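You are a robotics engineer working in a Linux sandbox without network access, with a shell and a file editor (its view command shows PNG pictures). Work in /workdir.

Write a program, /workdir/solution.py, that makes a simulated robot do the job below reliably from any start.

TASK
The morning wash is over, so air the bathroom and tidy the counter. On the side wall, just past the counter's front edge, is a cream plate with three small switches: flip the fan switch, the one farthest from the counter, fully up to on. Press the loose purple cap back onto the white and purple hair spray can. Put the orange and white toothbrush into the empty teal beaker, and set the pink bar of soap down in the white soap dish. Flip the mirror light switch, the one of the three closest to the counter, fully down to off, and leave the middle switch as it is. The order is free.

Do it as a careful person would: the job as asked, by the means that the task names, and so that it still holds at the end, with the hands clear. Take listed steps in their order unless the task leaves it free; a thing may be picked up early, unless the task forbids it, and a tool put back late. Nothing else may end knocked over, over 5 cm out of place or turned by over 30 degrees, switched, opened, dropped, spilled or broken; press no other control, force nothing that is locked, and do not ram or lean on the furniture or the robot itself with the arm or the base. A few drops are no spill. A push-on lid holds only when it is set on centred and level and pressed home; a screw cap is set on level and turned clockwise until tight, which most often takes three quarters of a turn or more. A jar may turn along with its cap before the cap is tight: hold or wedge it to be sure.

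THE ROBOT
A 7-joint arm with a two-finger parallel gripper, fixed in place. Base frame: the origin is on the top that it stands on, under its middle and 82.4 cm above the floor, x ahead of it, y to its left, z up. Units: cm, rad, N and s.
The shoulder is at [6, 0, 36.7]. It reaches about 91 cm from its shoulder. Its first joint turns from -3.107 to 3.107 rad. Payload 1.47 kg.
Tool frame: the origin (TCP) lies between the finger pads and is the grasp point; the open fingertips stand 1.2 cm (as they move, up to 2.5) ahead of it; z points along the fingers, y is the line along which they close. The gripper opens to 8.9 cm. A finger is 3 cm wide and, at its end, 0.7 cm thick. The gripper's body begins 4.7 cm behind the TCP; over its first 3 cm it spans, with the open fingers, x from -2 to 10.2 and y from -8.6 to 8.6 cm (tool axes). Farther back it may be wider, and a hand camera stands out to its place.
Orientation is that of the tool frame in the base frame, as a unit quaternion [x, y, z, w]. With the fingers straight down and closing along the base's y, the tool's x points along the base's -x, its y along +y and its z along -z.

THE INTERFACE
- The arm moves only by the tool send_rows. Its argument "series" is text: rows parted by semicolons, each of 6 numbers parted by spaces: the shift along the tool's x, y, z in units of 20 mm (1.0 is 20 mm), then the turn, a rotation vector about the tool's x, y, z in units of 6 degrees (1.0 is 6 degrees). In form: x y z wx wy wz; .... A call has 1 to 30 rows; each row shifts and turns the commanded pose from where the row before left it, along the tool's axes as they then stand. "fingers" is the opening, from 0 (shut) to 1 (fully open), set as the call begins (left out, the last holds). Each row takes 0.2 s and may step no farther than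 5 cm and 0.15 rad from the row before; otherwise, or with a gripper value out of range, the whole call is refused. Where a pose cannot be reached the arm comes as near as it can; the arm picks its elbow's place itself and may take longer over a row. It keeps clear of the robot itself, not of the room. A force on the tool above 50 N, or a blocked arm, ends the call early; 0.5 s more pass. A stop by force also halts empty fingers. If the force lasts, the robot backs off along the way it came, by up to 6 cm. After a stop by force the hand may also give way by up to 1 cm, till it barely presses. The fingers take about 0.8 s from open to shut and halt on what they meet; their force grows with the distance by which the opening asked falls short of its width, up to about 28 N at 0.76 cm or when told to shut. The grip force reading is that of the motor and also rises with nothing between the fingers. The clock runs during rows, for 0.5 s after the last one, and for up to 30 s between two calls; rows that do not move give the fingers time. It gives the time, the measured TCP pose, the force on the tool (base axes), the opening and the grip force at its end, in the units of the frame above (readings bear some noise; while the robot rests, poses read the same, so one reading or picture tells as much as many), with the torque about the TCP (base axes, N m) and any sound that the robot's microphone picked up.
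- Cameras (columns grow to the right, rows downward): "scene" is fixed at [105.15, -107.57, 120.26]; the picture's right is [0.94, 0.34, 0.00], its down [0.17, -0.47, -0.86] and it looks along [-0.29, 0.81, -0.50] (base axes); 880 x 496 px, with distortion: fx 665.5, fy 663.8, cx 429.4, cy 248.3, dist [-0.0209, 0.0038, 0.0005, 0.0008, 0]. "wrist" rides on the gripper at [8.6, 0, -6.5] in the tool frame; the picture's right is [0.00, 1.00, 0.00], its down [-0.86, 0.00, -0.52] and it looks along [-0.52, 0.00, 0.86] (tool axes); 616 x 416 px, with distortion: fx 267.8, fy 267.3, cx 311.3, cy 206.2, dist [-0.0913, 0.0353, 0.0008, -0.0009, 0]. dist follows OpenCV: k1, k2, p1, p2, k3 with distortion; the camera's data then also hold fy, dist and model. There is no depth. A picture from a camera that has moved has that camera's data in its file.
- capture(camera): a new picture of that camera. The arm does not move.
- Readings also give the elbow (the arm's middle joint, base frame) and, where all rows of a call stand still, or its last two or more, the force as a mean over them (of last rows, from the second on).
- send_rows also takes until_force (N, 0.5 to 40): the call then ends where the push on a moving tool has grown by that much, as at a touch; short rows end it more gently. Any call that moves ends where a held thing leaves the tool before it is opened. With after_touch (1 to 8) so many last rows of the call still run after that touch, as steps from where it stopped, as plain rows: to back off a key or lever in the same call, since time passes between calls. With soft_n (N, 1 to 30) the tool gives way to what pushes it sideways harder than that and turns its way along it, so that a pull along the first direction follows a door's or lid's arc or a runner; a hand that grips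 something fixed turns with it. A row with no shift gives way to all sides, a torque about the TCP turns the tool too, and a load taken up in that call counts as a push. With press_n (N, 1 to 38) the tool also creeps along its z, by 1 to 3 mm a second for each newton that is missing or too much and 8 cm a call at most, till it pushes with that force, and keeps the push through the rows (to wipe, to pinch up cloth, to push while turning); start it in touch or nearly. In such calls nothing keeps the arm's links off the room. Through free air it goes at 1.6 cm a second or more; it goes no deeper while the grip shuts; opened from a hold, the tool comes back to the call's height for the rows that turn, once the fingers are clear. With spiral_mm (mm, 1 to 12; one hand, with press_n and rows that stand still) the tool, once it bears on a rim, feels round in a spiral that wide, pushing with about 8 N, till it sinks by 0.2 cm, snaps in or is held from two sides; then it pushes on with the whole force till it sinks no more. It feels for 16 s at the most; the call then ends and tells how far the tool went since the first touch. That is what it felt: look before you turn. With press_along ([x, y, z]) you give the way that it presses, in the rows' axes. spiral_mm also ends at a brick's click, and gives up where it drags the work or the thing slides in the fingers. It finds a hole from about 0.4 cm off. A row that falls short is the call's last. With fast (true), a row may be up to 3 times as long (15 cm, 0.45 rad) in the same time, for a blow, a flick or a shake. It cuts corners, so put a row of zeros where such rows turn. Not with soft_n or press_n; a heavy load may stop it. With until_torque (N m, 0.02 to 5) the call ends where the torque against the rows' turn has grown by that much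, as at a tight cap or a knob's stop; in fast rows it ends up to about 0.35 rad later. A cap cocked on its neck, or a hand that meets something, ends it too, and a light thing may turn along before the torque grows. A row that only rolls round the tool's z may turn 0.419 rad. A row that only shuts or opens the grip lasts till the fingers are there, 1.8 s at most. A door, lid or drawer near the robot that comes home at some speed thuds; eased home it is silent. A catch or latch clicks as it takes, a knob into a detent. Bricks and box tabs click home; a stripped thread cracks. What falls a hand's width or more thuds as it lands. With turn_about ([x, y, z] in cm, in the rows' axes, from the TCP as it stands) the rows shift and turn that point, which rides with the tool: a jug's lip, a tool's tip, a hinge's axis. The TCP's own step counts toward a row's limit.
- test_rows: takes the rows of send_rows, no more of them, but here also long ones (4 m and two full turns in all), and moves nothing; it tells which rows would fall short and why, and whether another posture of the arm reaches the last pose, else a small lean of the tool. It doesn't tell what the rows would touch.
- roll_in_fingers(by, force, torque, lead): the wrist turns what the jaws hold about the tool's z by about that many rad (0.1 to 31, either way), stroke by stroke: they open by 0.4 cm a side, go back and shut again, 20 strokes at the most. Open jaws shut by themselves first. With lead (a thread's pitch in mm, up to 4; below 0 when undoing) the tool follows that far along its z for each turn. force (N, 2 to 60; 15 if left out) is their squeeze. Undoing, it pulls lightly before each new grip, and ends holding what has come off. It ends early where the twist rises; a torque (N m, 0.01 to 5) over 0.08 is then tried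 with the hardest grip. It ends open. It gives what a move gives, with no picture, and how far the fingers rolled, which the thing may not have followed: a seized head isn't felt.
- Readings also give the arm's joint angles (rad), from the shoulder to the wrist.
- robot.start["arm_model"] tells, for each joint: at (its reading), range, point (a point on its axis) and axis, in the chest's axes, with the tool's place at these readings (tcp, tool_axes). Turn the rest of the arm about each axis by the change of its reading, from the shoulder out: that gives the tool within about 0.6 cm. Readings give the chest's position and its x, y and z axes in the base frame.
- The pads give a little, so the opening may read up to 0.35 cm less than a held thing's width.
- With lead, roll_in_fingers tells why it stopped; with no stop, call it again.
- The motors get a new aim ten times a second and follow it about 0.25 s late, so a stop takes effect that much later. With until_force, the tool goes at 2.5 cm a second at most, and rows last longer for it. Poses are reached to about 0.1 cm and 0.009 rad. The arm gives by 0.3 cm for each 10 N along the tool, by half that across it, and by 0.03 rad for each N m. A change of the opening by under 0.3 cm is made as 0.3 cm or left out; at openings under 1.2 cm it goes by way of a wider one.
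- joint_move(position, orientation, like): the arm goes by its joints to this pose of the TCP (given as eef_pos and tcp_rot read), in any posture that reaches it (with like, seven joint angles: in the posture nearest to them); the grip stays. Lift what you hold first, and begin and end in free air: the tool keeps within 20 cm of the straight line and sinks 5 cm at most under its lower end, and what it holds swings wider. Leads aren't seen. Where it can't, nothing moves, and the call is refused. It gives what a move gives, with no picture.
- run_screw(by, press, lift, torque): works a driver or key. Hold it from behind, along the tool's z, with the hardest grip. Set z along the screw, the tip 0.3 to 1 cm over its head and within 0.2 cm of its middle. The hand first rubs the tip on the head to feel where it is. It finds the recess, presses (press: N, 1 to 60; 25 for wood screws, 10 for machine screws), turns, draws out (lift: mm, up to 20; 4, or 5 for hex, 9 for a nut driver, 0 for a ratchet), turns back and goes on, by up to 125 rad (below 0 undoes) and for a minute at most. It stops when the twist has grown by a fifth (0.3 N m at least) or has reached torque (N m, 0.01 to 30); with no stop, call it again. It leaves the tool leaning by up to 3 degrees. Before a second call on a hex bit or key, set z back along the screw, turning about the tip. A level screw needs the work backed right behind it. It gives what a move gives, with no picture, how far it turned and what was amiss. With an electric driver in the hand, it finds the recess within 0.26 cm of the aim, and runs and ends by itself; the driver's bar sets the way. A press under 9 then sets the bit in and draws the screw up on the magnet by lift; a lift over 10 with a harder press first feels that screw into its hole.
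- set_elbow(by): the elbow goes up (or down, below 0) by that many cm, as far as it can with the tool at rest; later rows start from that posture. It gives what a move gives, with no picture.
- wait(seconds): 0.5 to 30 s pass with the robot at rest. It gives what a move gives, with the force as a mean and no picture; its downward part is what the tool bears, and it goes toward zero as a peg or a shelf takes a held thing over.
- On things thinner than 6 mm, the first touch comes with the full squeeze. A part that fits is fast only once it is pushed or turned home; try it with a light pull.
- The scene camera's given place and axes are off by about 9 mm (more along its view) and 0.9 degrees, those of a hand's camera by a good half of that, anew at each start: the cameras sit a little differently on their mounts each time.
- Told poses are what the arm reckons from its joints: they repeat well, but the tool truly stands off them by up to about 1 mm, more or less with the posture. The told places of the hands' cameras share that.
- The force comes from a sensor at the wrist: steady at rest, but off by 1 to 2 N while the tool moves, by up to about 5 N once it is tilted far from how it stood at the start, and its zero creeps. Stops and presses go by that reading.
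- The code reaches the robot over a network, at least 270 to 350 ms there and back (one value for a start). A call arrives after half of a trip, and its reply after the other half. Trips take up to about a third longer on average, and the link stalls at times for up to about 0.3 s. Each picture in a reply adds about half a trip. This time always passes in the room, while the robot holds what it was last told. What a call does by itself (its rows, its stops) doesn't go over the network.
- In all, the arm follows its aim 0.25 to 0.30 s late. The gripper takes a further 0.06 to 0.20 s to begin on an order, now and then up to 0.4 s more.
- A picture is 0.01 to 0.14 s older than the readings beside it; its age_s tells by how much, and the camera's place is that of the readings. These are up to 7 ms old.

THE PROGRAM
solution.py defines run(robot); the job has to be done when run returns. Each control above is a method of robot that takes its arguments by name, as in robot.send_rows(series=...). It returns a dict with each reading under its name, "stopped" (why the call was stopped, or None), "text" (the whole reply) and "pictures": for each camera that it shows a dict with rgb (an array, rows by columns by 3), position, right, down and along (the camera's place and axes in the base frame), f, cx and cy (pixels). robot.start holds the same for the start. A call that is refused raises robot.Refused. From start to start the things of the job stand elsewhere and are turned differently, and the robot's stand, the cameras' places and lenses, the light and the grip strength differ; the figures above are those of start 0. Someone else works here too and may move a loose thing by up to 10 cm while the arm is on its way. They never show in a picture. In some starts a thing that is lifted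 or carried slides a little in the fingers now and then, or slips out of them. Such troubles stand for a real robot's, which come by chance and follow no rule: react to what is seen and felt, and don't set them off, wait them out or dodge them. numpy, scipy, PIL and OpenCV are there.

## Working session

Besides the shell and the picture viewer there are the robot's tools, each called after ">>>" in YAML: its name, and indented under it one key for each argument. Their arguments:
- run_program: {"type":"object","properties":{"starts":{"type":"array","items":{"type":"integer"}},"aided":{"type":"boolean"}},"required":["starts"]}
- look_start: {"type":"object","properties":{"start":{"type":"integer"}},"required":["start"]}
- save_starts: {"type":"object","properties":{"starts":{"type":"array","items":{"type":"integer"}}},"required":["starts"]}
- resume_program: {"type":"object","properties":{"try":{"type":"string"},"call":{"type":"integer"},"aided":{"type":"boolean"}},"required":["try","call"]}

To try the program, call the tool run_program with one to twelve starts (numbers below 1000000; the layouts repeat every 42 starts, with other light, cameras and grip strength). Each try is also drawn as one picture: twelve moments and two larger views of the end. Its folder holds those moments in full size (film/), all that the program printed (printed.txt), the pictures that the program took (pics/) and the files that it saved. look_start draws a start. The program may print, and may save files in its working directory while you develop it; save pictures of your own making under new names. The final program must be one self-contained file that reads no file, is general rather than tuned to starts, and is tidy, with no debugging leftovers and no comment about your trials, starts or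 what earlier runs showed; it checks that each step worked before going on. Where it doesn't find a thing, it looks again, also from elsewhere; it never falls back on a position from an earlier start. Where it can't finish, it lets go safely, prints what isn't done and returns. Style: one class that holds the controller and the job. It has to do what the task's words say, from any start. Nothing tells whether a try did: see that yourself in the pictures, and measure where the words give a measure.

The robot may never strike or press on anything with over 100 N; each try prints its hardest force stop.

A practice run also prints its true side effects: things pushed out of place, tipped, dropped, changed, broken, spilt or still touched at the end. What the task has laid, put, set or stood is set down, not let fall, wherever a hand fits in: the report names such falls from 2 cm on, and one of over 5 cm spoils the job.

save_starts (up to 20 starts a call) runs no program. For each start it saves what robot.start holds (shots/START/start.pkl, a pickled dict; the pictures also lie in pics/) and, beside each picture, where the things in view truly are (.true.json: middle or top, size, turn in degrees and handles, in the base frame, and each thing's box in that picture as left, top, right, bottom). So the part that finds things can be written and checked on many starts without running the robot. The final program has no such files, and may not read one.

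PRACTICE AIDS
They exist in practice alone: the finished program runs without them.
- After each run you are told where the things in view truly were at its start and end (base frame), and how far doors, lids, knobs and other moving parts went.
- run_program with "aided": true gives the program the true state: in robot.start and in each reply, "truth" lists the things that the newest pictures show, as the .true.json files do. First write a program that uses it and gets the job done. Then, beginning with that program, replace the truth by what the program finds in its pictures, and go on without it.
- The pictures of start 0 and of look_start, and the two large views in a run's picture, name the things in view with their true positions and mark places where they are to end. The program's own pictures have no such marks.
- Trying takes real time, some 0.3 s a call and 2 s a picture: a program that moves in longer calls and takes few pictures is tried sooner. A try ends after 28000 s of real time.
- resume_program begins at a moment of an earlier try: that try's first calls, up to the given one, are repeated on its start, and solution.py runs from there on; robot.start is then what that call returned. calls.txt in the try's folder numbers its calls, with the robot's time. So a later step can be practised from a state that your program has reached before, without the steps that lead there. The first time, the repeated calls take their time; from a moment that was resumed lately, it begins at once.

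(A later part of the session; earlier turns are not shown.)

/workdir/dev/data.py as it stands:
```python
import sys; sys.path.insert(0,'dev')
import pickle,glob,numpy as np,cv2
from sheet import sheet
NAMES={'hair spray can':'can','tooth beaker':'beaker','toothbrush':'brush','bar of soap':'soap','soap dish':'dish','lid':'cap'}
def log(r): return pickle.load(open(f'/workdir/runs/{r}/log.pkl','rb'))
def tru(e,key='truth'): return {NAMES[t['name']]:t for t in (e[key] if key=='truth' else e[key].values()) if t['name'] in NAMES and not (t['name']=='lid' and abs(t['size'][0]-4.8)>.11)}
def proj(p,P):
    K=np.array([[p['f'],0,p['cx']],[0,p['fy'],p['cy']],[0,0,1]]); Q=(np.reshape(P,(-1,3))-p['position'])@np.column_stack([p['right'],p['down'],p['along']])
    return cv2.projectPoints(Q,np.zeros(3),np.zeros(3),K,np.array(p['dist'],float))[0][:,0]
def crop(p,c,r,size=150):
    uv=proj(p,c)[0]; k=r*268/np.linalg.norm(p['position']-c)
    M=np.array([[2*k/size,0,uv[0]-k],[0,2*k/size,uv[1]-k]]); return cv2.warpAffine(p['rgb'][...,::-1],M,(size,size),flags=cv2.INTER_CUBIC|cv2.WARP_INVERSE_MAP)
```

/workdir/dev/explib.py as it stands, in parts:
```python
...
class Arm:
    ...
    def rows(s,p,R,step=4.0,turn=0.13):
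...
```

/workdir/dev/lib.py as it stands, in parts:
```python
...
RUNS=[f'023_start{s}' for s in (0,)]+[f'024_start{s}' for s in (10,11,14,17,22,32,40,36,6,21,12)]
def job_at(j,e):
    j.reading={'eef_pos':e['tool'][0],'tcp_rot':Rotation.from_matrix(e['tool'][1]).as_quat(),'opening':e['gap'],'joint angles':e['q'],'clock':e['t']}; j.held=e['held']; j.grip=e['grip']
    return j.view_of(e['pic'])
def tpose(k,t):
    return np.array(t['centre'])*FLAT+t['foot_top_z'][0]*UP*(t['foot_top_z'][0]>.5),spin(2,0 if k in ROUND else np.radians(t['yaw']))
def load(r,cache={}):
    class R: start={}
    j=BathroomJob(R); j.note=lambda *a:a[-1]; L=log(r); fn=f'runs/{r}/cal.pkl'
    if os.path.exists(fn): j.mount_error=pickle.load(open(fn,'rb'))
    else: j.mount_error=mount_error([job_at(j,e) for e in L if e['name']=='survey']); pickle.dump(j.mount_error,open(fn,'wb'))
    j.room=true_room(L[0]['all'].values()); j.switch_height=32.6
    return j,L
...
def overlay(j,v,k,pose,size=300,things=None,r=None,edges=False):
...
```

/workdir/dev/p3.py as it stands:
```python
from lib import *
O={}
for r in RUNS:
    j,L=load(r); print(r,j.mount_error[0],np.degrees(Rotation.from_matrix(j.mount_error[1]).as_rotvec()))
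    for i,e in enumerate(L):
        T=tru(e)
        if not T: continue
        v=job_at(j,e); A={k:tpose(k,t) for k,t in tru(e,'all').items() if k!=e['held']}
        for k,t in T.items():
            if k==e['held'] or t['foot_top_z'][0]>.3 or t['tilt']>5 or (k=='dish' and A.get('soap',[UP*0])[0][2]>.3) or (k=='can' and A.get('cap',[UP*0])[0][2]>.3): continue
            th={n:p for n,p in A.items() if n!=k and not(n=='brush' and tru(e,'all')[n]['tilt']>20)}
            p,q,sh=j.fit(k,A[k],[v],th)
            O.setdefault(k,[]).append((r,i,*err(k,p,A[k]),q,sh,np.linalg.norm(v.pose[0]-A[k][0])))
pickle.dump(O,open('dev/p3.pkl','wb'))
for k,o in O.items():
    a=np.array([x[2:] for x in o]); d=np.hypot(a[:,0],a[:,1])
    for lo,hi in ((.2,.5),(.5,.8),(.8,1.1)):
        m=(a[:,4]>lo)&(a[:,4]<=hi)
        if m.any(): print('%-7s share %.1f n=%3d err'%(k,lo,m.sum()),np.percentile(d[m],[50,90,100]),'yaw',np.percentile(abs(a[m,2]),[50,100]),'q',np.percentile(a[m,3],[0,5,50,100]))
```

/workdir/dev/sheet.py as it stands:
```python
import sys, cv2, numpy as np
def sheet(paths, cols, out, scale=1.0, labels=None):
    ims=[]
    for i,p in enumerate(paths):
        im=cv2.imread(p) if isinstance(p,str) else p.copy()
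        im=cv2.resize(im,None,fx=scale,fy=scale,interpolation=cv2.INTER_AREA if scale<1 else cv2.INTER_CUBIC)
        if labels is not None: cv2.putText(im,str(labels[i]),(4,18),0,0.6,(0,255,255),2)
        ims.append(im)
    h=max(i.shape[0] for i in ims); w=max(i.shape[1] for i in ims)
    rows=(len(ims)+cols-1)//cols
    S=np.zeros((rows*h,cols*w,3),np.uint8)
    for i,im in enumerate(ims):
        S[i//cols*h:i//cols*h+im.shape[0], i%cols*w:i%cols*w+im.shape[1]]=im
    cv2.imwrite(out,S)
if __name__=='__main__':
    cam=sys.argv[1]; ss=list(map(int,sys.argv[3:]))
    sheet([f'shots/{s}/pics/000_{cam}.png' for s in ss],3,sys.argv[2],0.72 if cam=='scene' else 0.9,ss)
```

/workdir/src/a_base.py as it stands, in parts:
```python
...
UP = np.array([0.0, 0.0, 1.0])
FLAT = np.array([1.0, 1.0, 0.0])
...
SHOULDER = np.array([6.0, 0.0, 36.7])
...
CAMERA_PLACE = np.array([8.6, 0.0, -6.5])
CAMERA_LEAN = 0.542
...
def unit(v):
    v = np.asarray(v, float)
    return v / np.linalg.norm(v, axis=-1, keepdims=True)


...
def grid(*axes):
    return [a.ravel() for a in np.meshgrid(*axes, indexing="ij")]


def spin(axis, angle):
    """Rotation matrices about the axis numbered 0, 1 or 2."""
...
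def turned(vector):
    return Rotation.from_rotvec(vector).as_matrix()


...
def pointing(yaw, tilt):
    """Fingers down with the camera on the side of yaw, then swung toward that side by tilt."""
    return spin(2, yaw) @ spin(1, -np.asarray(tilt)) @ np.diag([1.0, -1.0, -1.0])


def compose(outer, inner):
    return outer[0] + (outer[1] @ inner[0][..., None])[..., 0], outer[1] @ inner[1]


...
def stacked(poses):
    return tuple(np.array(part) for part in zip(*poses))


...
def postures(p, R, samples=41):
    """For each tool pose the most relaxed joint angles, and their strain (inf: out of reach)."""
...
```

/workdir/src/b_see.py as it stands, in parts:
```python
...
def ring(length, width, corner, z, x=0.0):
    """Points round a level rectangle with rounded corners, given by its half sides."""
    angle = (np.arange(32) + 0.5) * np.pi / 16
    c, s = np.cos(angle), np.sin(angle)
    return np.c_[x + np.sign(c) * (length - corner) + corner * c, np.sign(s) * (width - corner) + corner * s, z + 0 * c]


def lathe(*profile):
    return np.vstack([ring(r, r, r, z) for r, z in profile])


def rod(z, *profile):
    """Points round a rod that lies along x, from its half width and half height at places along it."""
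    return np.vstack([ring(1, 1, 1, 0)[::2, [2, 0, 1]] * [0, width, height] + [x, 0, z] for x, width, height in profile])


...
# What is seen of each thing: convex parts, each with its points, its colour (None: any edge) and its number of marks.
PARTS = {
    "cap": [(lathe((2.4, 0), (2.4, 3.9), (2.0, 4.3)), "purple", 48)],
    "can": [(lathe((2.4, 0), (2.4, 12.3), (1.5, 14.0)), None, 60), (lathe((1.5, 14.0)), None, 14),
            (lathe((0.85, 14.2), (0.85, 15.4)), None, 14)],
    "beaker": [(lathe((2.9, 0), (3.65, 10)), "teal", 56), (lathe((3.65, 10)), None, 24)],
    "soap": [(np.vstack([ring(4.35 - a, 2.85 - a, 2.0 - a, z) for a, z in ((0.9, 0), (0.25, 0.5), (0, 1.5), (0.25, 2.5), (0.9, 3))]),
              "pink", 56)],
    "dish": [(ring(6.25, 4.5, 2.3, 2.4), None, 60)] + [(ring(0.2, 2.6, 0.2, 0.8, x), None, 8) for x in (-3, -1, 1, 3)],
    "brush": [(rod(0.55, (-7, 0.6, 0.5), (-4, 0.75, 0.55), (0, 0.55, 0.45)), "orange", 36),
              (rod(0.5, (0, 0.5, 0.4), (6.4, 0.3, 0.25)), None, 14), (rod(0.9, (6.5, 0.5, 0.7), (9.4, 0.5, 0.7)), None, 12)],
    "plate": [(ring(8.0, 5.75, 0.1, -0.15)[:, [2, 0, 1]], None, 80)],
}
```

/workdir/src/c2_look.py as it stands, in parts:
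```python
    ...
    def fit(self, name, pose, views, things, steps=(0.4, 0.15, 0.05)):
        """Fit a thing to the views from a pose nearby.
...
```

View /workdir/view/a.png

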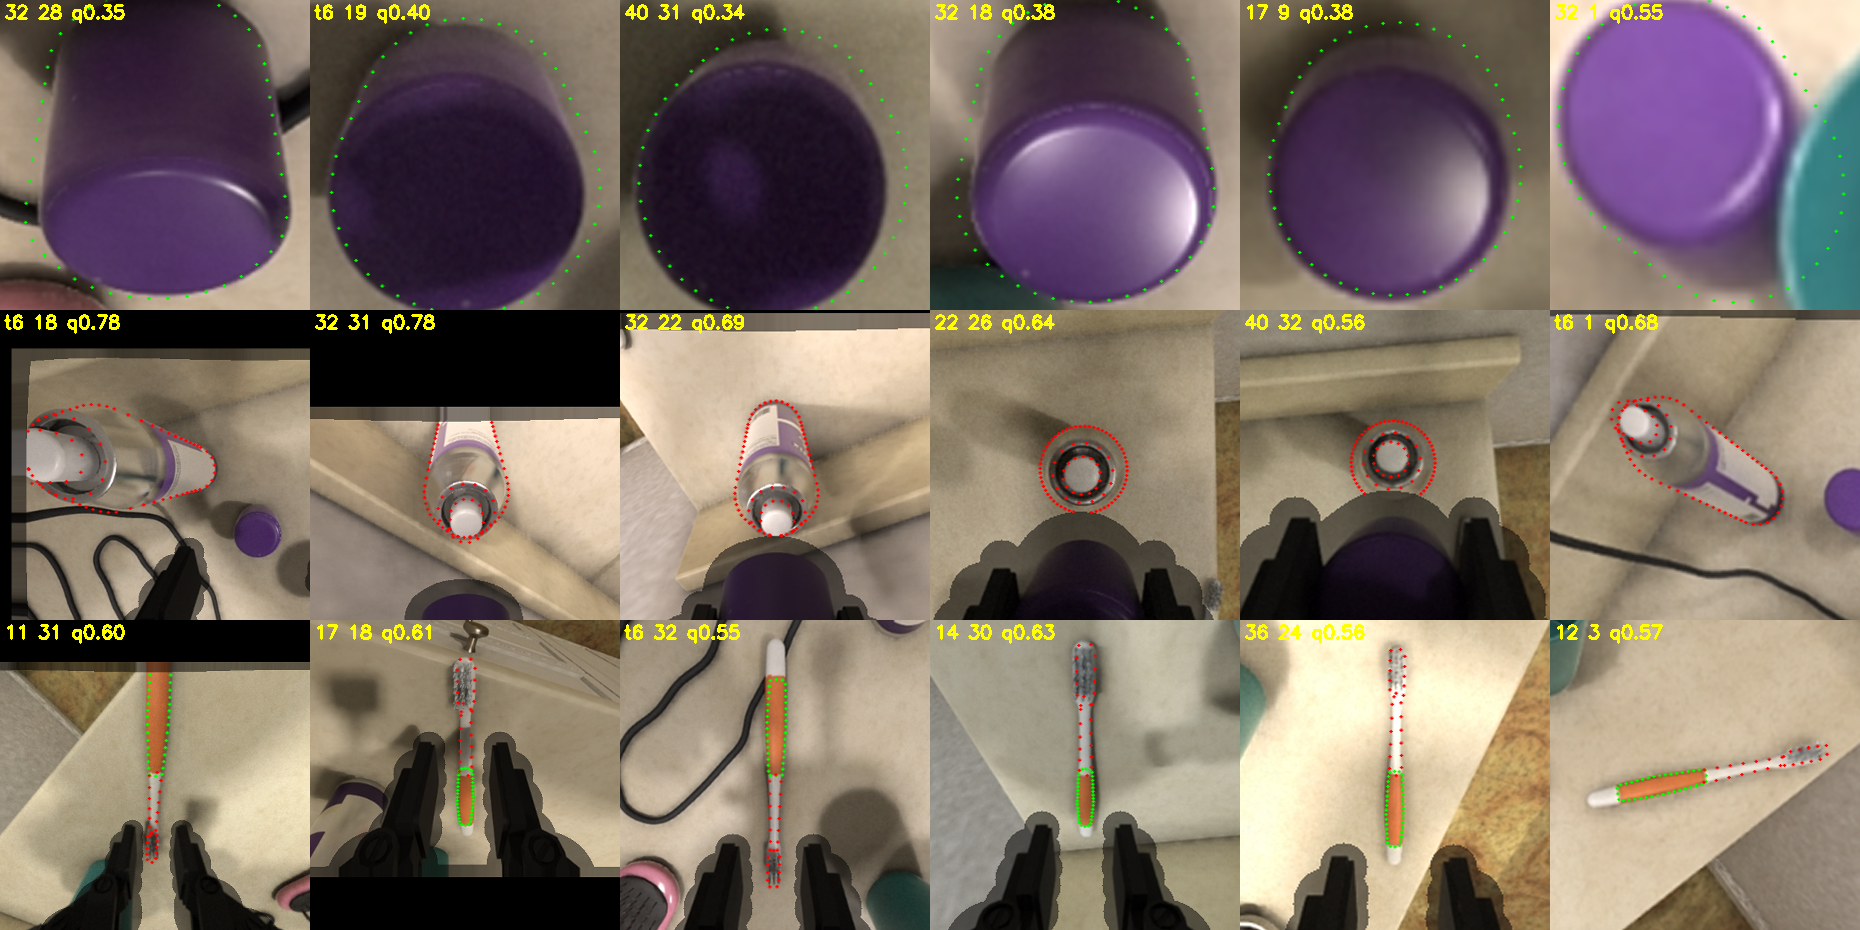

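```bash
cd /workdir && cat > dev/p5.py <<'E'
from lib import *
O=pickle.load(open('dev/p3.pkl','rb')); J={}
M={'cap':(lambda a:[(lathe((a[0],0),(a[1],a[2]),(a[3],a[4])),None,48)],[2.35,2.2,4.0,2.0,4.3]),
'cap2':(lambda a:[(lathe((a[0],0),(a[1],a[2])),'purple',48)],[2.0,2.15,4.2]),
'can':(lambda a:[(lathe((a[0],0),(a[0],a[1]),(a[2],a[3])),None,60),(lathe((a[4],a[5])),None,24),(lathe((a[6],a[7])),None,20)],[2.35,11.5,1.55,13.8,1.5,14,.8,15.4]),
'beaker':(lambda a:[(lathe((a[0],0),(a[1],a[2])),'teal',56),(lathe((a[3],a[4])),None,30)],[2.8,3.55,10,3.5,10]),
'soap':(lambda a:[(np.vstack([ring(a[0]-i,a[1]-i,max(a[2]-i,.1),z) for i,z in ((a[3],0),(a[4],.5),(0,1.5),(a[4],2.5),(a[3],3))]),'pink',56)],[4.35,2.85,2,.9,.25]),
'dish':(lambda a:[(ring(a[0],a[1],a[2],a[3]),None,60)]+[(ring(a[4],a[5],a[4],a[6],x*a[7]),None,8) for x in (-1.5,-.5,.5,1.5)],[6.2,4.45,2.3,2.4,.2,2.6,.7,2]),
'brush':(lambda a:[(rod(a[0],(a[1],a[2],.45),(-4,a[3],.55),(a[4],a[5],.4)),'orange',36),(rod(a[0],(0,a[6],.35),(6.4,a[7],.25)),None,14),(rod(a[8],(6.5,a[9],.6),(a[10],a[9],.6)),None,12)],[.55,-7,.6,.75,0,.55,.5,.3,.9,.5,9.4])}
for m in sys.argv[1:]:
    k=m.strip('2'); o=sorted([x for x in O[k] if x[6]>.7],key=lambda x:x[7]); o=o[:18]+o[18::5]; D=[]
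    for x in o:
        j,L=J[x[0]]=J.get(x[0]) or load(x[0]); e=L[x[1]]; D.append([j,job_at(j,e),tpose(k,tru(e)[k])])
    f,a=M[m]; a=np.array(a,float)
    def Q(a,keep=False):
        PARTS[k]=f(a); R=[j.fit(k,p,[v],{},(.3,.12,.05) if keep else (.05,)) for j,v,p in D]
        if keep:
            for d,r in zip(D,R): d[2]=r[0]
        return np.mean([r[1] for r in R])
    for st in (.3,.15,.15,.07,.07,.04):
        q=Q(a,True)
        for i in range(len(a)):
            for s in (1,-1):
                while True:
                    b=a.copy(); b[i]+=s*st; qb=Q(b)
                    if qb>q+.001: a,q=b,qb
                    else: break
    print(m,a,'%.2f'%q,flush=True)
E
(python3 dev/p5.py cap cap2 can brush & python3 dev/p5.py beaker soap dish; wait)
```

```text
cap [2.2  2.2  4.29 2.15 4.3 ] 0.93
beaker [ 2.65  3.66 10.04  3.5  10.07] 0.78
cap2 [1.33 2.15 4.46] 0.77
soap [4.5  2.85 2.45 1.05 0.29] 0.84
can [ 2.31 11.43  1.85 13.57  1.5  14.23  0.8  15.1 ] 0.84
dish [ 6.2   4.45  2.45  2.54 -0.02  1.7   0.7   2.08] 0.94
brush [ 0.85 -6.92  0.75  0.86 -0.15  0.62  0.5   0.3   0.9   0.5   9.25] 0.71
```

```bash
cd /workdir && python3 - <<'E'
s=open('src/b_see.py').read()
a=s.index("PARTS = {")
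s=s[:a]+'''PARTS = {
    "cap": [(lathe((2.2, 0), (2.2, 4.3)), None, 40), (lathe((1.4, 0), (2.15, 4.3)), "purple", 32)],
    "can": [(lathe((2.3, 0), (2.3, 11.45), (1.85, 13.55)), None, 60), (lathe((1.5, 14.2)), None, 24),
            (lathe((0.8, 15.15)), None, 16)],
    "beaker": [(lathe((2.65, 0), (3.65, 10)), "teal", 56), (lathe((3.52, 10)), None, 28)],
    "soap": [(np.vstack([ring(4.42 - inset, 2.85 - inset, 2.35 - inset, z)
                         for inset, z in ((1, 0), (0.3, 0.5), (0, 1.5), (0.3, 2.5), (1, 3))]), "pink", 56)],
    "dish": [(ring(6.2, 4.45, 2.45, 2.5), None, 64)]
    + [(ring(0.05, 2.2, 0.05, 0.7, x), None, 6) for x in (-3.1, -1.04, 1.04, 3.1)],
    "brush": [(rod(0.8, (-6.9, 0.72, 0.45), (-4, 0.84, 0.55), (-0.1, 0.6, 0.4)), "orange", 36),
              (rod(0.8, (0, 0.5, 0.35), (6.4, 0.3, 0.25)), None, 14), (rod(0.9, (6.5, 0.5, 0.6), (9.3, 0.5, 0.6)), None, 12)],
    "plate": [(ring(8.0, 5.75, 0.1, -0.15)[:, [2, 0, 1]], None, 80)],
}
'''
open('src/b_see.py','w').write(s)
E
python3 dev/p3.py | tail -18
cat > dev/p6.py <<'E'
from lib import *
O=pickle.load(open('dev/p3.pkl','rb')); out={}
for r in RUNS:
    j,L=load(r); A=[];b=[]
    for k,o in O.items():
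        for x in o:
            if x[0]==r and x[6]>.75:
                e=L[x[1]]; R=np.column_stack([e['pic'][n] for n in('right','down','along')]); C=e['pic']['position']; t=tpose(k,tru(e)[k])[0]+UP*{'cap':3,'can':11,'beaker':8,'soap':1.5,'dish':2,'brush':.8}[k]
                def hit(d):
                    ray=R@turned(d[3:])@R.T@(t-C); c=C+R@d[:3]; return (c+ray*(t[2]-c[2])/ray[2])[:2]
                A.append(np.array([(hit(1e-4*np.eye(6)[i])-t[:2])/1e-4 for i in range(6)]).T); b.append(-np.array(x[2:4]))
    A=np.vstack(A); b=np.concatenate(b); s=least_squares(lambda d:np.r_[A@d-b,d[3:]*3],np.zeros(6),loss='soft_l1',f_scale=.08); d=s.x
    print(r,len(b)//2,'rms %.2f -> %.2f'%(b.std(),(A@d-b).std()),'corr',d[:3],np.degrees(d[3:]))
    out[r]=compose(j.mount_error,(d[:3],turned(d[3:])))
pickle.dump(out,open('dev/truecal.pkl','wb'))
E
python3 dev/p6.py
```

```text
can     share 0.2 n= 23 err [0.25 0.54 0.95] yaw [0. 0.] q [0.46 0.55 0.83 0.98]
can     share 0.5 n=  7 err [0.11 0.46 0.46] yaw [0. 0.] q [0.31 0.39 0.78 0.94]
can     share 0.8 n= 55 err [0.18 0.41 0.78] yaw [0. 0.] q [0.56 0.65 0.78 0.98]
brush   share 0.2 n= 35 err [0.43 1.   1.19] yaw [1.81 7.24] q [0.37 0.41 0.64 0.79]
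brush   share 0.5 n= 21 err [0.22 0.52 0.75] yaw [0.3  1.21] q [0.47 0.54 0.66 0.75]
brush   share 0.8 n= 86 err [0.18 0.46 0.72] yaw [0.3  2.41] q [0.53 0.62 0.68 0.82]
beaker  share 0.2 n= 47 err [0.18 0.52 0.87] yaw [0. 0.] q [0.49 0.53 0.7  0.93]
beaker  share 0.5 n= 35 err [0.18 0.64 1.03] yaw [0. 0.] q [0.5  0.54 0.73 0.88]
beaker  share 0.8 n= 53 err [0.18 0.47 0.9 ] yaw [0. 0.] q [0.63 0.7  0.81 0.94]
soap    share 0.2 n= 15 err [0.25 0.35 0.43] yaw [0.66 7.9 ] q [0.63 0.69 0.82 0.92]
soap    share 0.5 n= 30 err [0.21 0.4  0.53] yaw [0.66 3.29] q [0.63 0.68 0.81 0.87]
soap    share 0.8 n= 55 err [0.18 0.47 0.64] yaw [0.66 2.63] q [0.6  0.69 0.82 0.93]
dish    share 0.2 n= 33 err [0.21 0.66 0.79] yaw [0.46 3.67] q [0.45 0.69 0.92 1.  ]
dish    share 0.5 n= 19 err [0.25 0.76 1.  ] yaw [0.46 3.21] q [0.76 0.78 0.94 0.99]
dish    share 0.8 n= 57 err [0.21 0.39 0.66] yaw [0.46 2.29] q [0.7  0.73 0.95 0.99]
cap     share 0.2 n=  5 err [0.25 0.56 0.57] yaw [0. 0.] q [0.47 0.5  0.64 0.71]
cap     share 0.5 n=  2 err [0.29 0.29 0.29] yaw [0. 0.] q [0.7  0.7  0.78 0.86]
cap     share 0.8 n= 61 err [0.18 0.43 0.69] yaw [0. 0.] q [0.64 0.75 0.83 0.96]
023_start0 27 rms 0.14 -> 0.09 corr [ 0.03  0.16 -0.2 ] [ 0.36 -0.2  -0.01]
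024_start10 30 rms 0.10 -> 0.09 corr [-0.03 -0.01  0.04] [ 0.09 -0.03 -0.05]
024_start11 35 rms 0.14 -> 0.09 corr [-0.06  0.14 -0.08] [ 0.05  0.13 -0.24]
024_start14 33 rms 0.09 -> 0.07 corr [ 0.06  0.03 -0.09] [ 0.21 -0.17 -0.09]
024_start17 24 rms 0.09 -> 0.08 corr [ 0.02  0.03 -0.04] [ 0.02  0.01 -0.11]
024_start22 39 rms 0.30 -> 0.13 corr [ 0.01 -0.3   0.3 ] [ 0.2  -0.13  0.09]
024_start32 44 rms 0.16 -> 0.14 corr [-0.05  0.09 -0.04] [ 0.18 -0.08  0.  ]
024_start40 50 rms 0.17 -> 0.14 corr [ 0.21 -0.02 -0.19] [ 0.51 -0.33  0.2 ]
024_start36 31 rms 0.14 -> 0.12 corr [ 0.01 -0.09  0.09] [-0.24  0.   -0.07]
024_start6 40 rms 0.14 -> 0.09 corr [ 0.1  -0.03 -0.06] [-0.06 -0.01 -0.38]
024_start21 21 rms 0.13 -> 0.09 corr [ 0.02  0.01 -0.03] [ 0.25 -0.2  -0.03]
024_start12 20 rms 0.11 -> 0.09 corr [-0.03 -0.    0.03] [ 0.07 -0.07  0.04]
```

```bash
cd /workdir && cat > dev/p7.py <<'E'
from lib import *
TC=pickle.load(open('dev/truecal.pkl','rb'))
def matches(views,ct,ratio,up=1):
    sift, found = cv2.SIFT_create(contrastThreshold=ct, enable_precise_upscale=True), []
    for view in views:
        g=cv2.cvtColor(view.rgb, cv2.COLOR_RGB2GRAY)
        spots, looks = sift.detectAndCompute(g, view.clear)
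        found.append((unit(np.array([(*spot.pt, 1) for spot in spots]) @ np.linalg.inv(view.lens).T), looks,np.array([s.size for s in spots])))
    return stacked([(i, j, found[i][0][best.queryIdx], found[j][0][best.trainIdx],found[i][2][best.queryIdx]+found[j][2][best.trainIdx])
               for i, j in itertools.combinations(range(len(views)), 2)
               for best, second in cv2.BFMatcher().knnMatch(found[i][1], found[j][1], k=2)
               if best.distance < ratio * second.distance])
def solve(views,M,sched,wt):
    i, j, first, second,size = M
    told = stacked([view.pose for view in views])
    def misses(error):
        p, R = compose(told, (error[:3], turned(error[3:])))
        a, b, baseline = (R[i] @ first[..., None])[..., 0], (R[j] @ second[..., None])[..., 0], p[j] - p[i]
        spread = np.sqrt((np.cross(a, baseline) ** 2 + np.cross(b, baseline) ** 2).sum(1))
        return views[0].lens[0, 0] * (np.cross(a, b) * baseline).sum(1) / spread/(np.hypot(1,size/12) if wt else 1)
    error, usual = np.zeros(6), np.repeat([1.5, 0.03], 3)
    for limit, scale in sched:
        good = abs(misses(error)) < limit
        r = least_squares(lambda e: np.r_[misses(e)[good], e / usual*scale], error, loss="cauchy", f_scale=scale,x_scale=usual); error=r.x
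    return error,good.sum(),np.median(abs(misses(error)[good]))
pts=np.array([(x,y,z) for x in(-.5,0,.5) for y in(-.4,0) for z in (1,)]); 
def dev(e,t):
    return np.mean([np.linalg.norm((pts*d)@turned(e[3:]).T+e[:3]-(pts*d)@t[1].T-t[0],axis=1).mean() for d in(15,40)])
for r in RUNS:
    j,L=load(r); j.mount_error=np.zeros(3),np.eye(3); V=[job_at(j,e) for e in L if e['name']=='survey']; line=r
    for ct,ratio in((.012,.8),(.006,.8)):
        M=matches(V,ct,ratio)
        for sched,wt in((((14,2),(3,.7),(1.5,.3)),0),(((14,2),(14,1),(6,.5),(3,.3),(2,.2)),0),(((14,2),(14,1),(6,.5),(3,.3),(2,.2)),1)):
            e,n,m=solve(V,M,sched,wt); line+=' | %.2f n%d m%.2f'%(dev(e,TC[r]),n,m)
    print(line)
E
python3 dev/p7.py
```

```text
023_start0 | 0.26 n1965 m0.09 | 0.27 n1971 m0.09 | 0.27 n1978 m0.08 | 0.24 n2353 m0.10 | 0.25 n2364 m0.10 | 0.25 n2369 m0.09
024_start10 | 0.08 n1488 m0.11 | 0.07 n1504 m0.11 | 0.07 n1507 m0.10 | 0.05 n1536 m0.11 | 0.06 n1547 m0.11 | 0.06 n1550 m0.10
024_start11 | 0.16 n534 m0.20 | 0.11 n545 m0.20 | 0.28 n558 m0.17 | 0.25 n528 m0.21 | 0.10 n537 m0.21 | 0.34 n549 m0.18
024_start14 | 0.15 n1501 m0.11 | 0.18 n1507 m0.11 | 0.16 n1511 m0.10 | 0.12 n1688 m0.11 | 0.13 n1700 m0.11 | 0.13 n1708 m0.10
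024_start17 | 0.06 n1772 m0.08 | 0.10 n1780 m0.08 | 0.10 n1782 m0.07 | 0.07 n2117 m0.08 | 0.09 n2130 m0.09 | 0.08 n2135 m0.08
024_start22 | 0.49 n823 m0.19 | 0.49 n850 m0.19 | 0.49 n860 m0.17 | 0.49 n790 m0.18 | 0.49 n816 m0.19 | 0.49 n828 m0.17
024_start32 | 0.11 n2070 m0.08 | 0.12 n2079 m0.08 | 0.13 n2091 m0.08 | 0.10 n2226 m0.09 | 0.11 n2235 m0.09 | 0.11 n2248 m0.08
024_start40 | 0.38 n1113 m0.15 | 0.39 n1124 m0.15 | 0.32 n1129 m0.13 | 0.32 n1164 m0.15 | 0.38 n1180 m0.16 | 0.30 n1187 m0.14
024_start36 | 0.13 n1271 m0.12 | 0.12 n1285 m0.12 | 0.12 n1289 m0.11 | 0.12 n1230 m0.12 | 0.13 n1246 m0.12 | 0.13 n1249 m0.11
024_start6 | 0.12 n1564 m0.13 | 0.12 n1578 m0.13 | 0.13 n1584 m0.12 | 0.11 n1607 m0.13 | 0.12 n1623 m0.13 | 0.12 n1629 m0.12
024_start21 | 0.15 n1915 m0.09 | 0.17 n1927 m0.09 | 0.17 n1929 m0.08 | 0.11 n2200 m0.10 | 0.11 n2214 m0.10 | 0.11 n2219 m0.09
024_start12 | 0.08 n1568 m0.10 | 0.08 n1574 m0.10 | 0.08 n1579 m0.09 | 0.08 n1620 m0.10 | 0.08 n1628 m0.11 | 0.08 n1635 m0.09
```

```bash
cd /workdir && cat > dev/p8.py <<'E'
exec(open('dev/p7.py').read().split('for r in RUNS')[0])
def solve2(views,M,plane,balance):
    i, j, first, second,size = M
    told = stacked([view.pose for view in views])
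    def misses(error):
        p, R = compose(told, (error[:3], turned(error[3:])))
        a, b, baseline = (R[i] @ first[..., None])[..., 0], (R[j] @ second[..., None])[..., 0], p[j] - p[i]
        spread = np.sqrt((np.cross(a, baseline) ** 2 + np.cross(b, baseline) ** 2).sum(1))
        n=np.cross(a,b); t=(np.cross(baseline,b)*n).sum(1)/(n*n).sum(1)
        return views[0].lens[0, 0] * (n * baseline).sum(1) / spread, p[i][:,2]+t*a[:,2]
    error, usual = np.zeros(6), np.repeat([1.5, 0.03], 3)
    for limit, scale,zl in ((14,2,0),(3,.7,0),(1.5,.3,1.2),(1.5,.3,.6)):
        m,z=misses(error); good = abs(m) < limit; flat=good&(abs(z)<zl*plane)
        if balance:
            rs=np.random.RandomState(0); k=i*10+j; cnt=np.bincount(k[good],minlength=100); good&=rs.rand(len(k))<balance/np.maximum(cnt[k],1); flat&=good
        def f(e):
            m,z=misses(e); return np.r_[m[good],z[flat]*1.5,e / usual*scale]
        error = least_squares(f, error, loss="cauchy", f_scale=scale,x_scale=usual).x
    return error,flat.sum(),z,good
for r in RUNS:
    j,L=load(r); j.mount_error=np.zeros(3),np.eye(3); V=[job_at(j,e) for e in L if e['name']=='survey']; line=r
    M=matches(V,.008,.8)
    for plane,bal in((0,0),(1,0),(0,40),(1,40)):
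        e,n,z,g=solve2(V,M,plane,bal); line+=' | %.2f n%d'%(dev(e,TC[r]),n)
        if plane and not bal: extra=str(np.histogram(z[g],np.arange(-.7,1.2,.2))[0])+str(np.bincount((M[0]*5+M[1])[g],minlength=20)[[1,2,3,4,7,8,9,13,14,19]])
    print(line,extra)
E
python3 dev/p8.py
```

```text
023_start0 | 0.22 n0 | 0.22 n69 | 0.30 n0 | 0.35 n8 [ 8 17 10 10  7 13 11  8  2][292 297 542  27 217 354   5 362  59 156]
024_start10 | 0.07 n0 | 0.08 n43 | 0.08 n0 | 0.10 n15 [ 6  4  7 10 10  5  5  6  3][195 202 336  49 115 198   5 288  59  98]
024_start11 | 0.31 n0 | 0.30 n19 | 0.39 n0 | 0.42 n13 [2 3 3 8 1 3 2 2 3][ 78  66 119   7  58  87   3  75  14  31]
024_start14 | 0.13 n0 | 0.12 n52 | 0.14 n0 | 0.17 n14 [ 4  2 16  9 14  7  4  9  3][239 206 400   4 153 243   5 259  43 118]
024_start17 | 0.06 n0 | 0.06 n43 | 0.09 n0 | 0.09 n8 [ 1  1  8 20  9  2  3 16  4][212 283 474  34 200 287   3 388  57 135]
024_start22 | 0.50 n0 | 0.11 n35 | 0.59 n0 | 0.58 n8 [1 5 4 6 9 9 4 3 3][119 105 185  10  83 121   6 134  21  26]
024_start32 | 0.10 n0 | 0.08 n50 | 0.10 n0 | 0.06 n13 [10  8 13 12  4  2  5 10  5][236 271 506  59 198 248   5 394  72 211]
024_start40 | 0.33 n0 | 0.31 n24 | 0.58 n0 | 0.58 n6 [6 5 3 5 2 2 7 3 5][164 132 286  11 118 182   6 186  33  74]
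024_start36 | 0.15 n0 | 0.09 n25 | 0.45 n0 | 0.44 n3 [1 4 2 6 5 4 4 3 3][164 158 294   8 150 187  10 188  28  56]
024_start6 | 0.13 n0 | 0.14 n47 | 0.10 n0 | 0.15 n8 [ 7  5  8  7  7 13  6  4  5][168 258 372  36 151 201   5 318  52  80]
024_start21 | 0.11 n0 | 0.10 n60 | 0.11 n0 | 0.10 n20 [ 3 13 11 17 12  7  1  7  9][248 276 504  40 185 272  12 365  73 191]
024_start12 | 0.06 n0 | 0.04 n36 | 0.07 n0 | 0.08 n14 [ 2  2  5 15  7  4  4  2  4][210 204 355  34 170 223   8 269  40 109]
```

```bash
cd /workdir && cat > dev/p9.py <<'E'
from lib import *
rs=np.random.RandomState(1)
CAM=np.column_stack([[0,1,0],[-np.cos(CAMERA_LEAN),0,-np.sin(CAMERA_LEAN)],[-np.sin(CAMERA_LEAN),0,np.cos(CAMERA_LEAN)]])
def scene(L,Ys):
    a=np.c_[L+rs.uniform(-62,-5,90),rs.uniform(38,70,90)-Ys,rs.uniform(0,4,90)]; b=np.c_[L+rs.uniform(-65,-5,30),rs.uniform(20,45,30)-Ys,rs.uniform(0,6,30)]
    f=np.c_[rs.uniform(-40,L,250),rs.uniform(-120,0,250)-Ys,np.full(250,-82.)]
    x,y=grid(np.arange(14,L-3,5),np.arange(19,52,5)-Ys); return np.vstack([a,b,f]),np.c_[x,y,1+0*x],L,Ys
SC=[scene(*s) for s in((69,28),(90,42),(80,35))]
def poses(V,L):
    return [(np.array([a+(L-80)*k,l,z]),pointing(y,p+CAMERA_LEAN)) for a,l,z,y,p,k in V]
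def vis(c,R,P,Ys):
    Q=(P-c)@(R@CAM); u=Q[:,0]/Q[:,2]; v=Q[:,1]/Q[:,2]; ok=(Q[:,2]>0)&(abs(u)<1.15)&(v>-.76)&((v<.15)|((abs(u)<.4)&(v<.6)))
    y=c[1]+(P[:,1]-c[1])*c[2]/(c[2]-P[:,2]); return ok&((P[:,2]>-1)|(y<16-Ys))
def quality(V):
    errs=[];cov=[]
    for P,G,L,Ys in SC:
        ps=poses(V,L); n=len(ps); S=[vis(c,R,P,Ys) for c,R in ps]; rows=[]
        for i,k in itertools.combinations(range(n),2):
            m=S[i]&S[k]; a=unit(P[m]-ps[i][0]); b=unit(P[m]-ps[k][0]); t=ps[k][0]-ps[i][0]
            keep=(a*b).sum(1)>np.cos(.6); a,b=a[keep],b[keep]
            if not len(a): continue
            s=268/np.sqrt((np.cross(a,t)**2+np.cross(b,t)**2).sum(1))[:,None]; J=np.zeros((len(a),6*n))
            J[:,6*i:6*i+3]=-np.cross(a,b)@ps[i][1]*s; J[:,6*k:6*k+3]=np.cross(a,b)@ps[k][1]*s
            J[:,6*i+3:6*i+6]=np.cross(a,np.cross(b,t))@ps[i][1]*s; J[:,6*k+3:6*k+6]=np.cross(b,np.cross(t,a))@ps[k][1]*s; rows.append(J)
        J=np.vstack(rows); A=J.reshape(len(J),n,6).sum(1); H=np.linalg.inv(A.T@A+np.diag([.04]*3+[100]*3)); K=H@A.T@J
        C=H*.3**2+K@np.diag(np.tile([.05**2]*3+[.0008**2]*3,n))@K.T
        errs.append(np.sqrt(np.trace(C[:3,:3])+25**2*np.trace(C[3:,3:])*.6))
        c=sum(vis(c,R,G,Ys)&(unit(c-G)[:,2]>.68) for c,R in ps); cov.append(((c>=1).mean(),(c>=2).mean()))
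    return np.mean(errs),np.min(cov,0)
def reach(V):
    w=0
    for az in(0,.785,-.785):
        for L in(69,90):
            ps=poses(V,L); A=spin(2,az); p=np.array([SHOULDER*FLAT+A@(c-R@CAMERA_PLACE) for c,R in ps]); R=np.array([A@R for c,R in ps]); w=max(w,postures(p,R)[1].max())
    return w
old=[(42,-4,42,0,-.5,0),(50,7,44,-.9,-.15,.5),(56,-4,44,0,-.05,1),(50,-15,44,.9,-.15,.5),(44,-15,48,-.45,.85,1)]
print(quality(old),reach(old))
def cost(V):
    r=reach(V)
    if r>5: return 9+min(r,9)
    e,c=quality(V); return e+1.5*(1-c[0])+.6*(1-c[1])+.03*max(r-2,0)
V=np.array([(42,-4,42,0,-.5,0),(45,2,50,-1.,0,0),(45,-8,38,1,0,0),(48,-10,50,-.3,.85,0),(56,-4,44,0,-.05,1),(50,-4,40,-.5,-.3,1)],float); c=cost(V)
lo=[25,-14,38,-1.3,-.6];hi=[48,8,54,1.3,.5]; t=time.time()
while time.time()-t<150:
    W=V.copy(); i=rs.choice([0,1,2,4,5]); W[i,:5]=np.clip(W[i,:5]+rs.randn(5)*[4,4,3,.25,.12]*(rs.rand(5)<.5),lo,np.array(hi)+[12*W[i,5],0,0,0,0]); d=cost(W)
    if d<c: V,c=W,d
print(V,quality(V),reach(V))
E
python3 dev/p9.py
```

```text
(np.float64(0.24521722615413524), array([1.  , 0.93])) 3.0590293265911646
[[ 45.02  -1.95  38.    -0.39  -0.6    0.  ]
 [ 48.     7.36  45.94  -1.23   0.41   0.  ]
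 [ 46.22  -1.18  38.32   1.3   -0.32   0.  ]
 [ 48.   -10.    50.    -0.3    0.85   0.  ]
 [ 53.22   5.21  38.     1.04   0.5    1.  ]
 [ 41.01  -4.86  54.    -1.28  -0.59   1.  ]] (np.float64(0.08768935095857634), array([1., 1.])) 1.3297445690455854
```

```bash
cd /workdir && python3 - <<'E'
s=open('dev/p9.py').read()
s=s.replace("    e,c=quality(V); return e","    side=max(max((c-R@CAMERA_PLACE-R@[0,0,27])[1] for c,R in poses(V,80))-18,0)\n    e,c=quality(V); return .05*side+e")
s=s.replace("hi=[48,8,54,1.3,.5]","hi=[48,8,52,1.25,.5]").replace("lo=[25,-14,38,-1.3,-.6]","lo=[25,-14,38,-1.25,-.55]").replace("<150","<100").replace("RandomState(1)","RandomState(int(sys.argv[1]))")
open('dev/p9.py','w').write(s)
E
(python3 dev/p9.py 1 & python3 dev/p9.py 2; wait)
```

```text
(np.float64(0.22655882549626827), array([1.  , 0.93])) 3.0590293265911646
[[ 48.     2.34  47.09   1.25  -0.55   0.  ]
 [ 30.37   3.17  42.83  -1.09  -0.11   0.  ]
 [ 48.   -12.1   48.71   1.25  -0.4    0.  ]
 [ 48.   -10.    50.    -0.3    0.85   0.  ]
 [ 60.     0.92  38.     0.31   0.5    1.  ]
 [ 58.45 -12.98  45.68  -0.91  -0.55   1.  ]] (np.float64(0.0891802587275035), array([1., 1.])) 0.7712257501462996
(np.float64(0.24521722615413524), array([1.  , 0.93])) 3.0590293265911646
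[[ 45.92  -0.39  38.    -0.51  -0.55   0.  ]
 [ 46.7   -2.39  44.89  -1.1    0.39   0.  ]
 [ 48.     1.16  39.54   1.25  -0.55   0.  ]
 [ 48.   -10.    50.    -0.3    0.85   0.  ]
 [ 50.37  -5.25  45.28   1.25   0.5    1.  ]
 [ 43.26  -0.76  44.63  -1.    -0.3    1.  ]] (np.float64(0.09476900143636581), array([1., 1.])) 1.3434321349075051
```

```bash
cd /workdir && cat > dev/p10.py <<'E'
from lib import *
TC=pickle.load(open('dev/truecal.pkl','rb')); ims=[];nm=[]
for r,i in (('024_start10',5),('024_start17',7),('024_start32',5),('024_start14',8),('024_start11',4),('024_start22',4)):
    j,L=load(r); j.mount_error=TC[r]; e=L[i]; v=job_at(j,e); pose=(j.room[0]+32.6*UP,j.room[1])
    ims.append(overlay(j,v,'plate',pose,620,r=10.5,edges=len(ims)>2)); nm.append(r+e['name'])
sheet(ims,3,'view/a.png',1,nm)
E
python3 dev/p10.py
```

```text
(no output)
```

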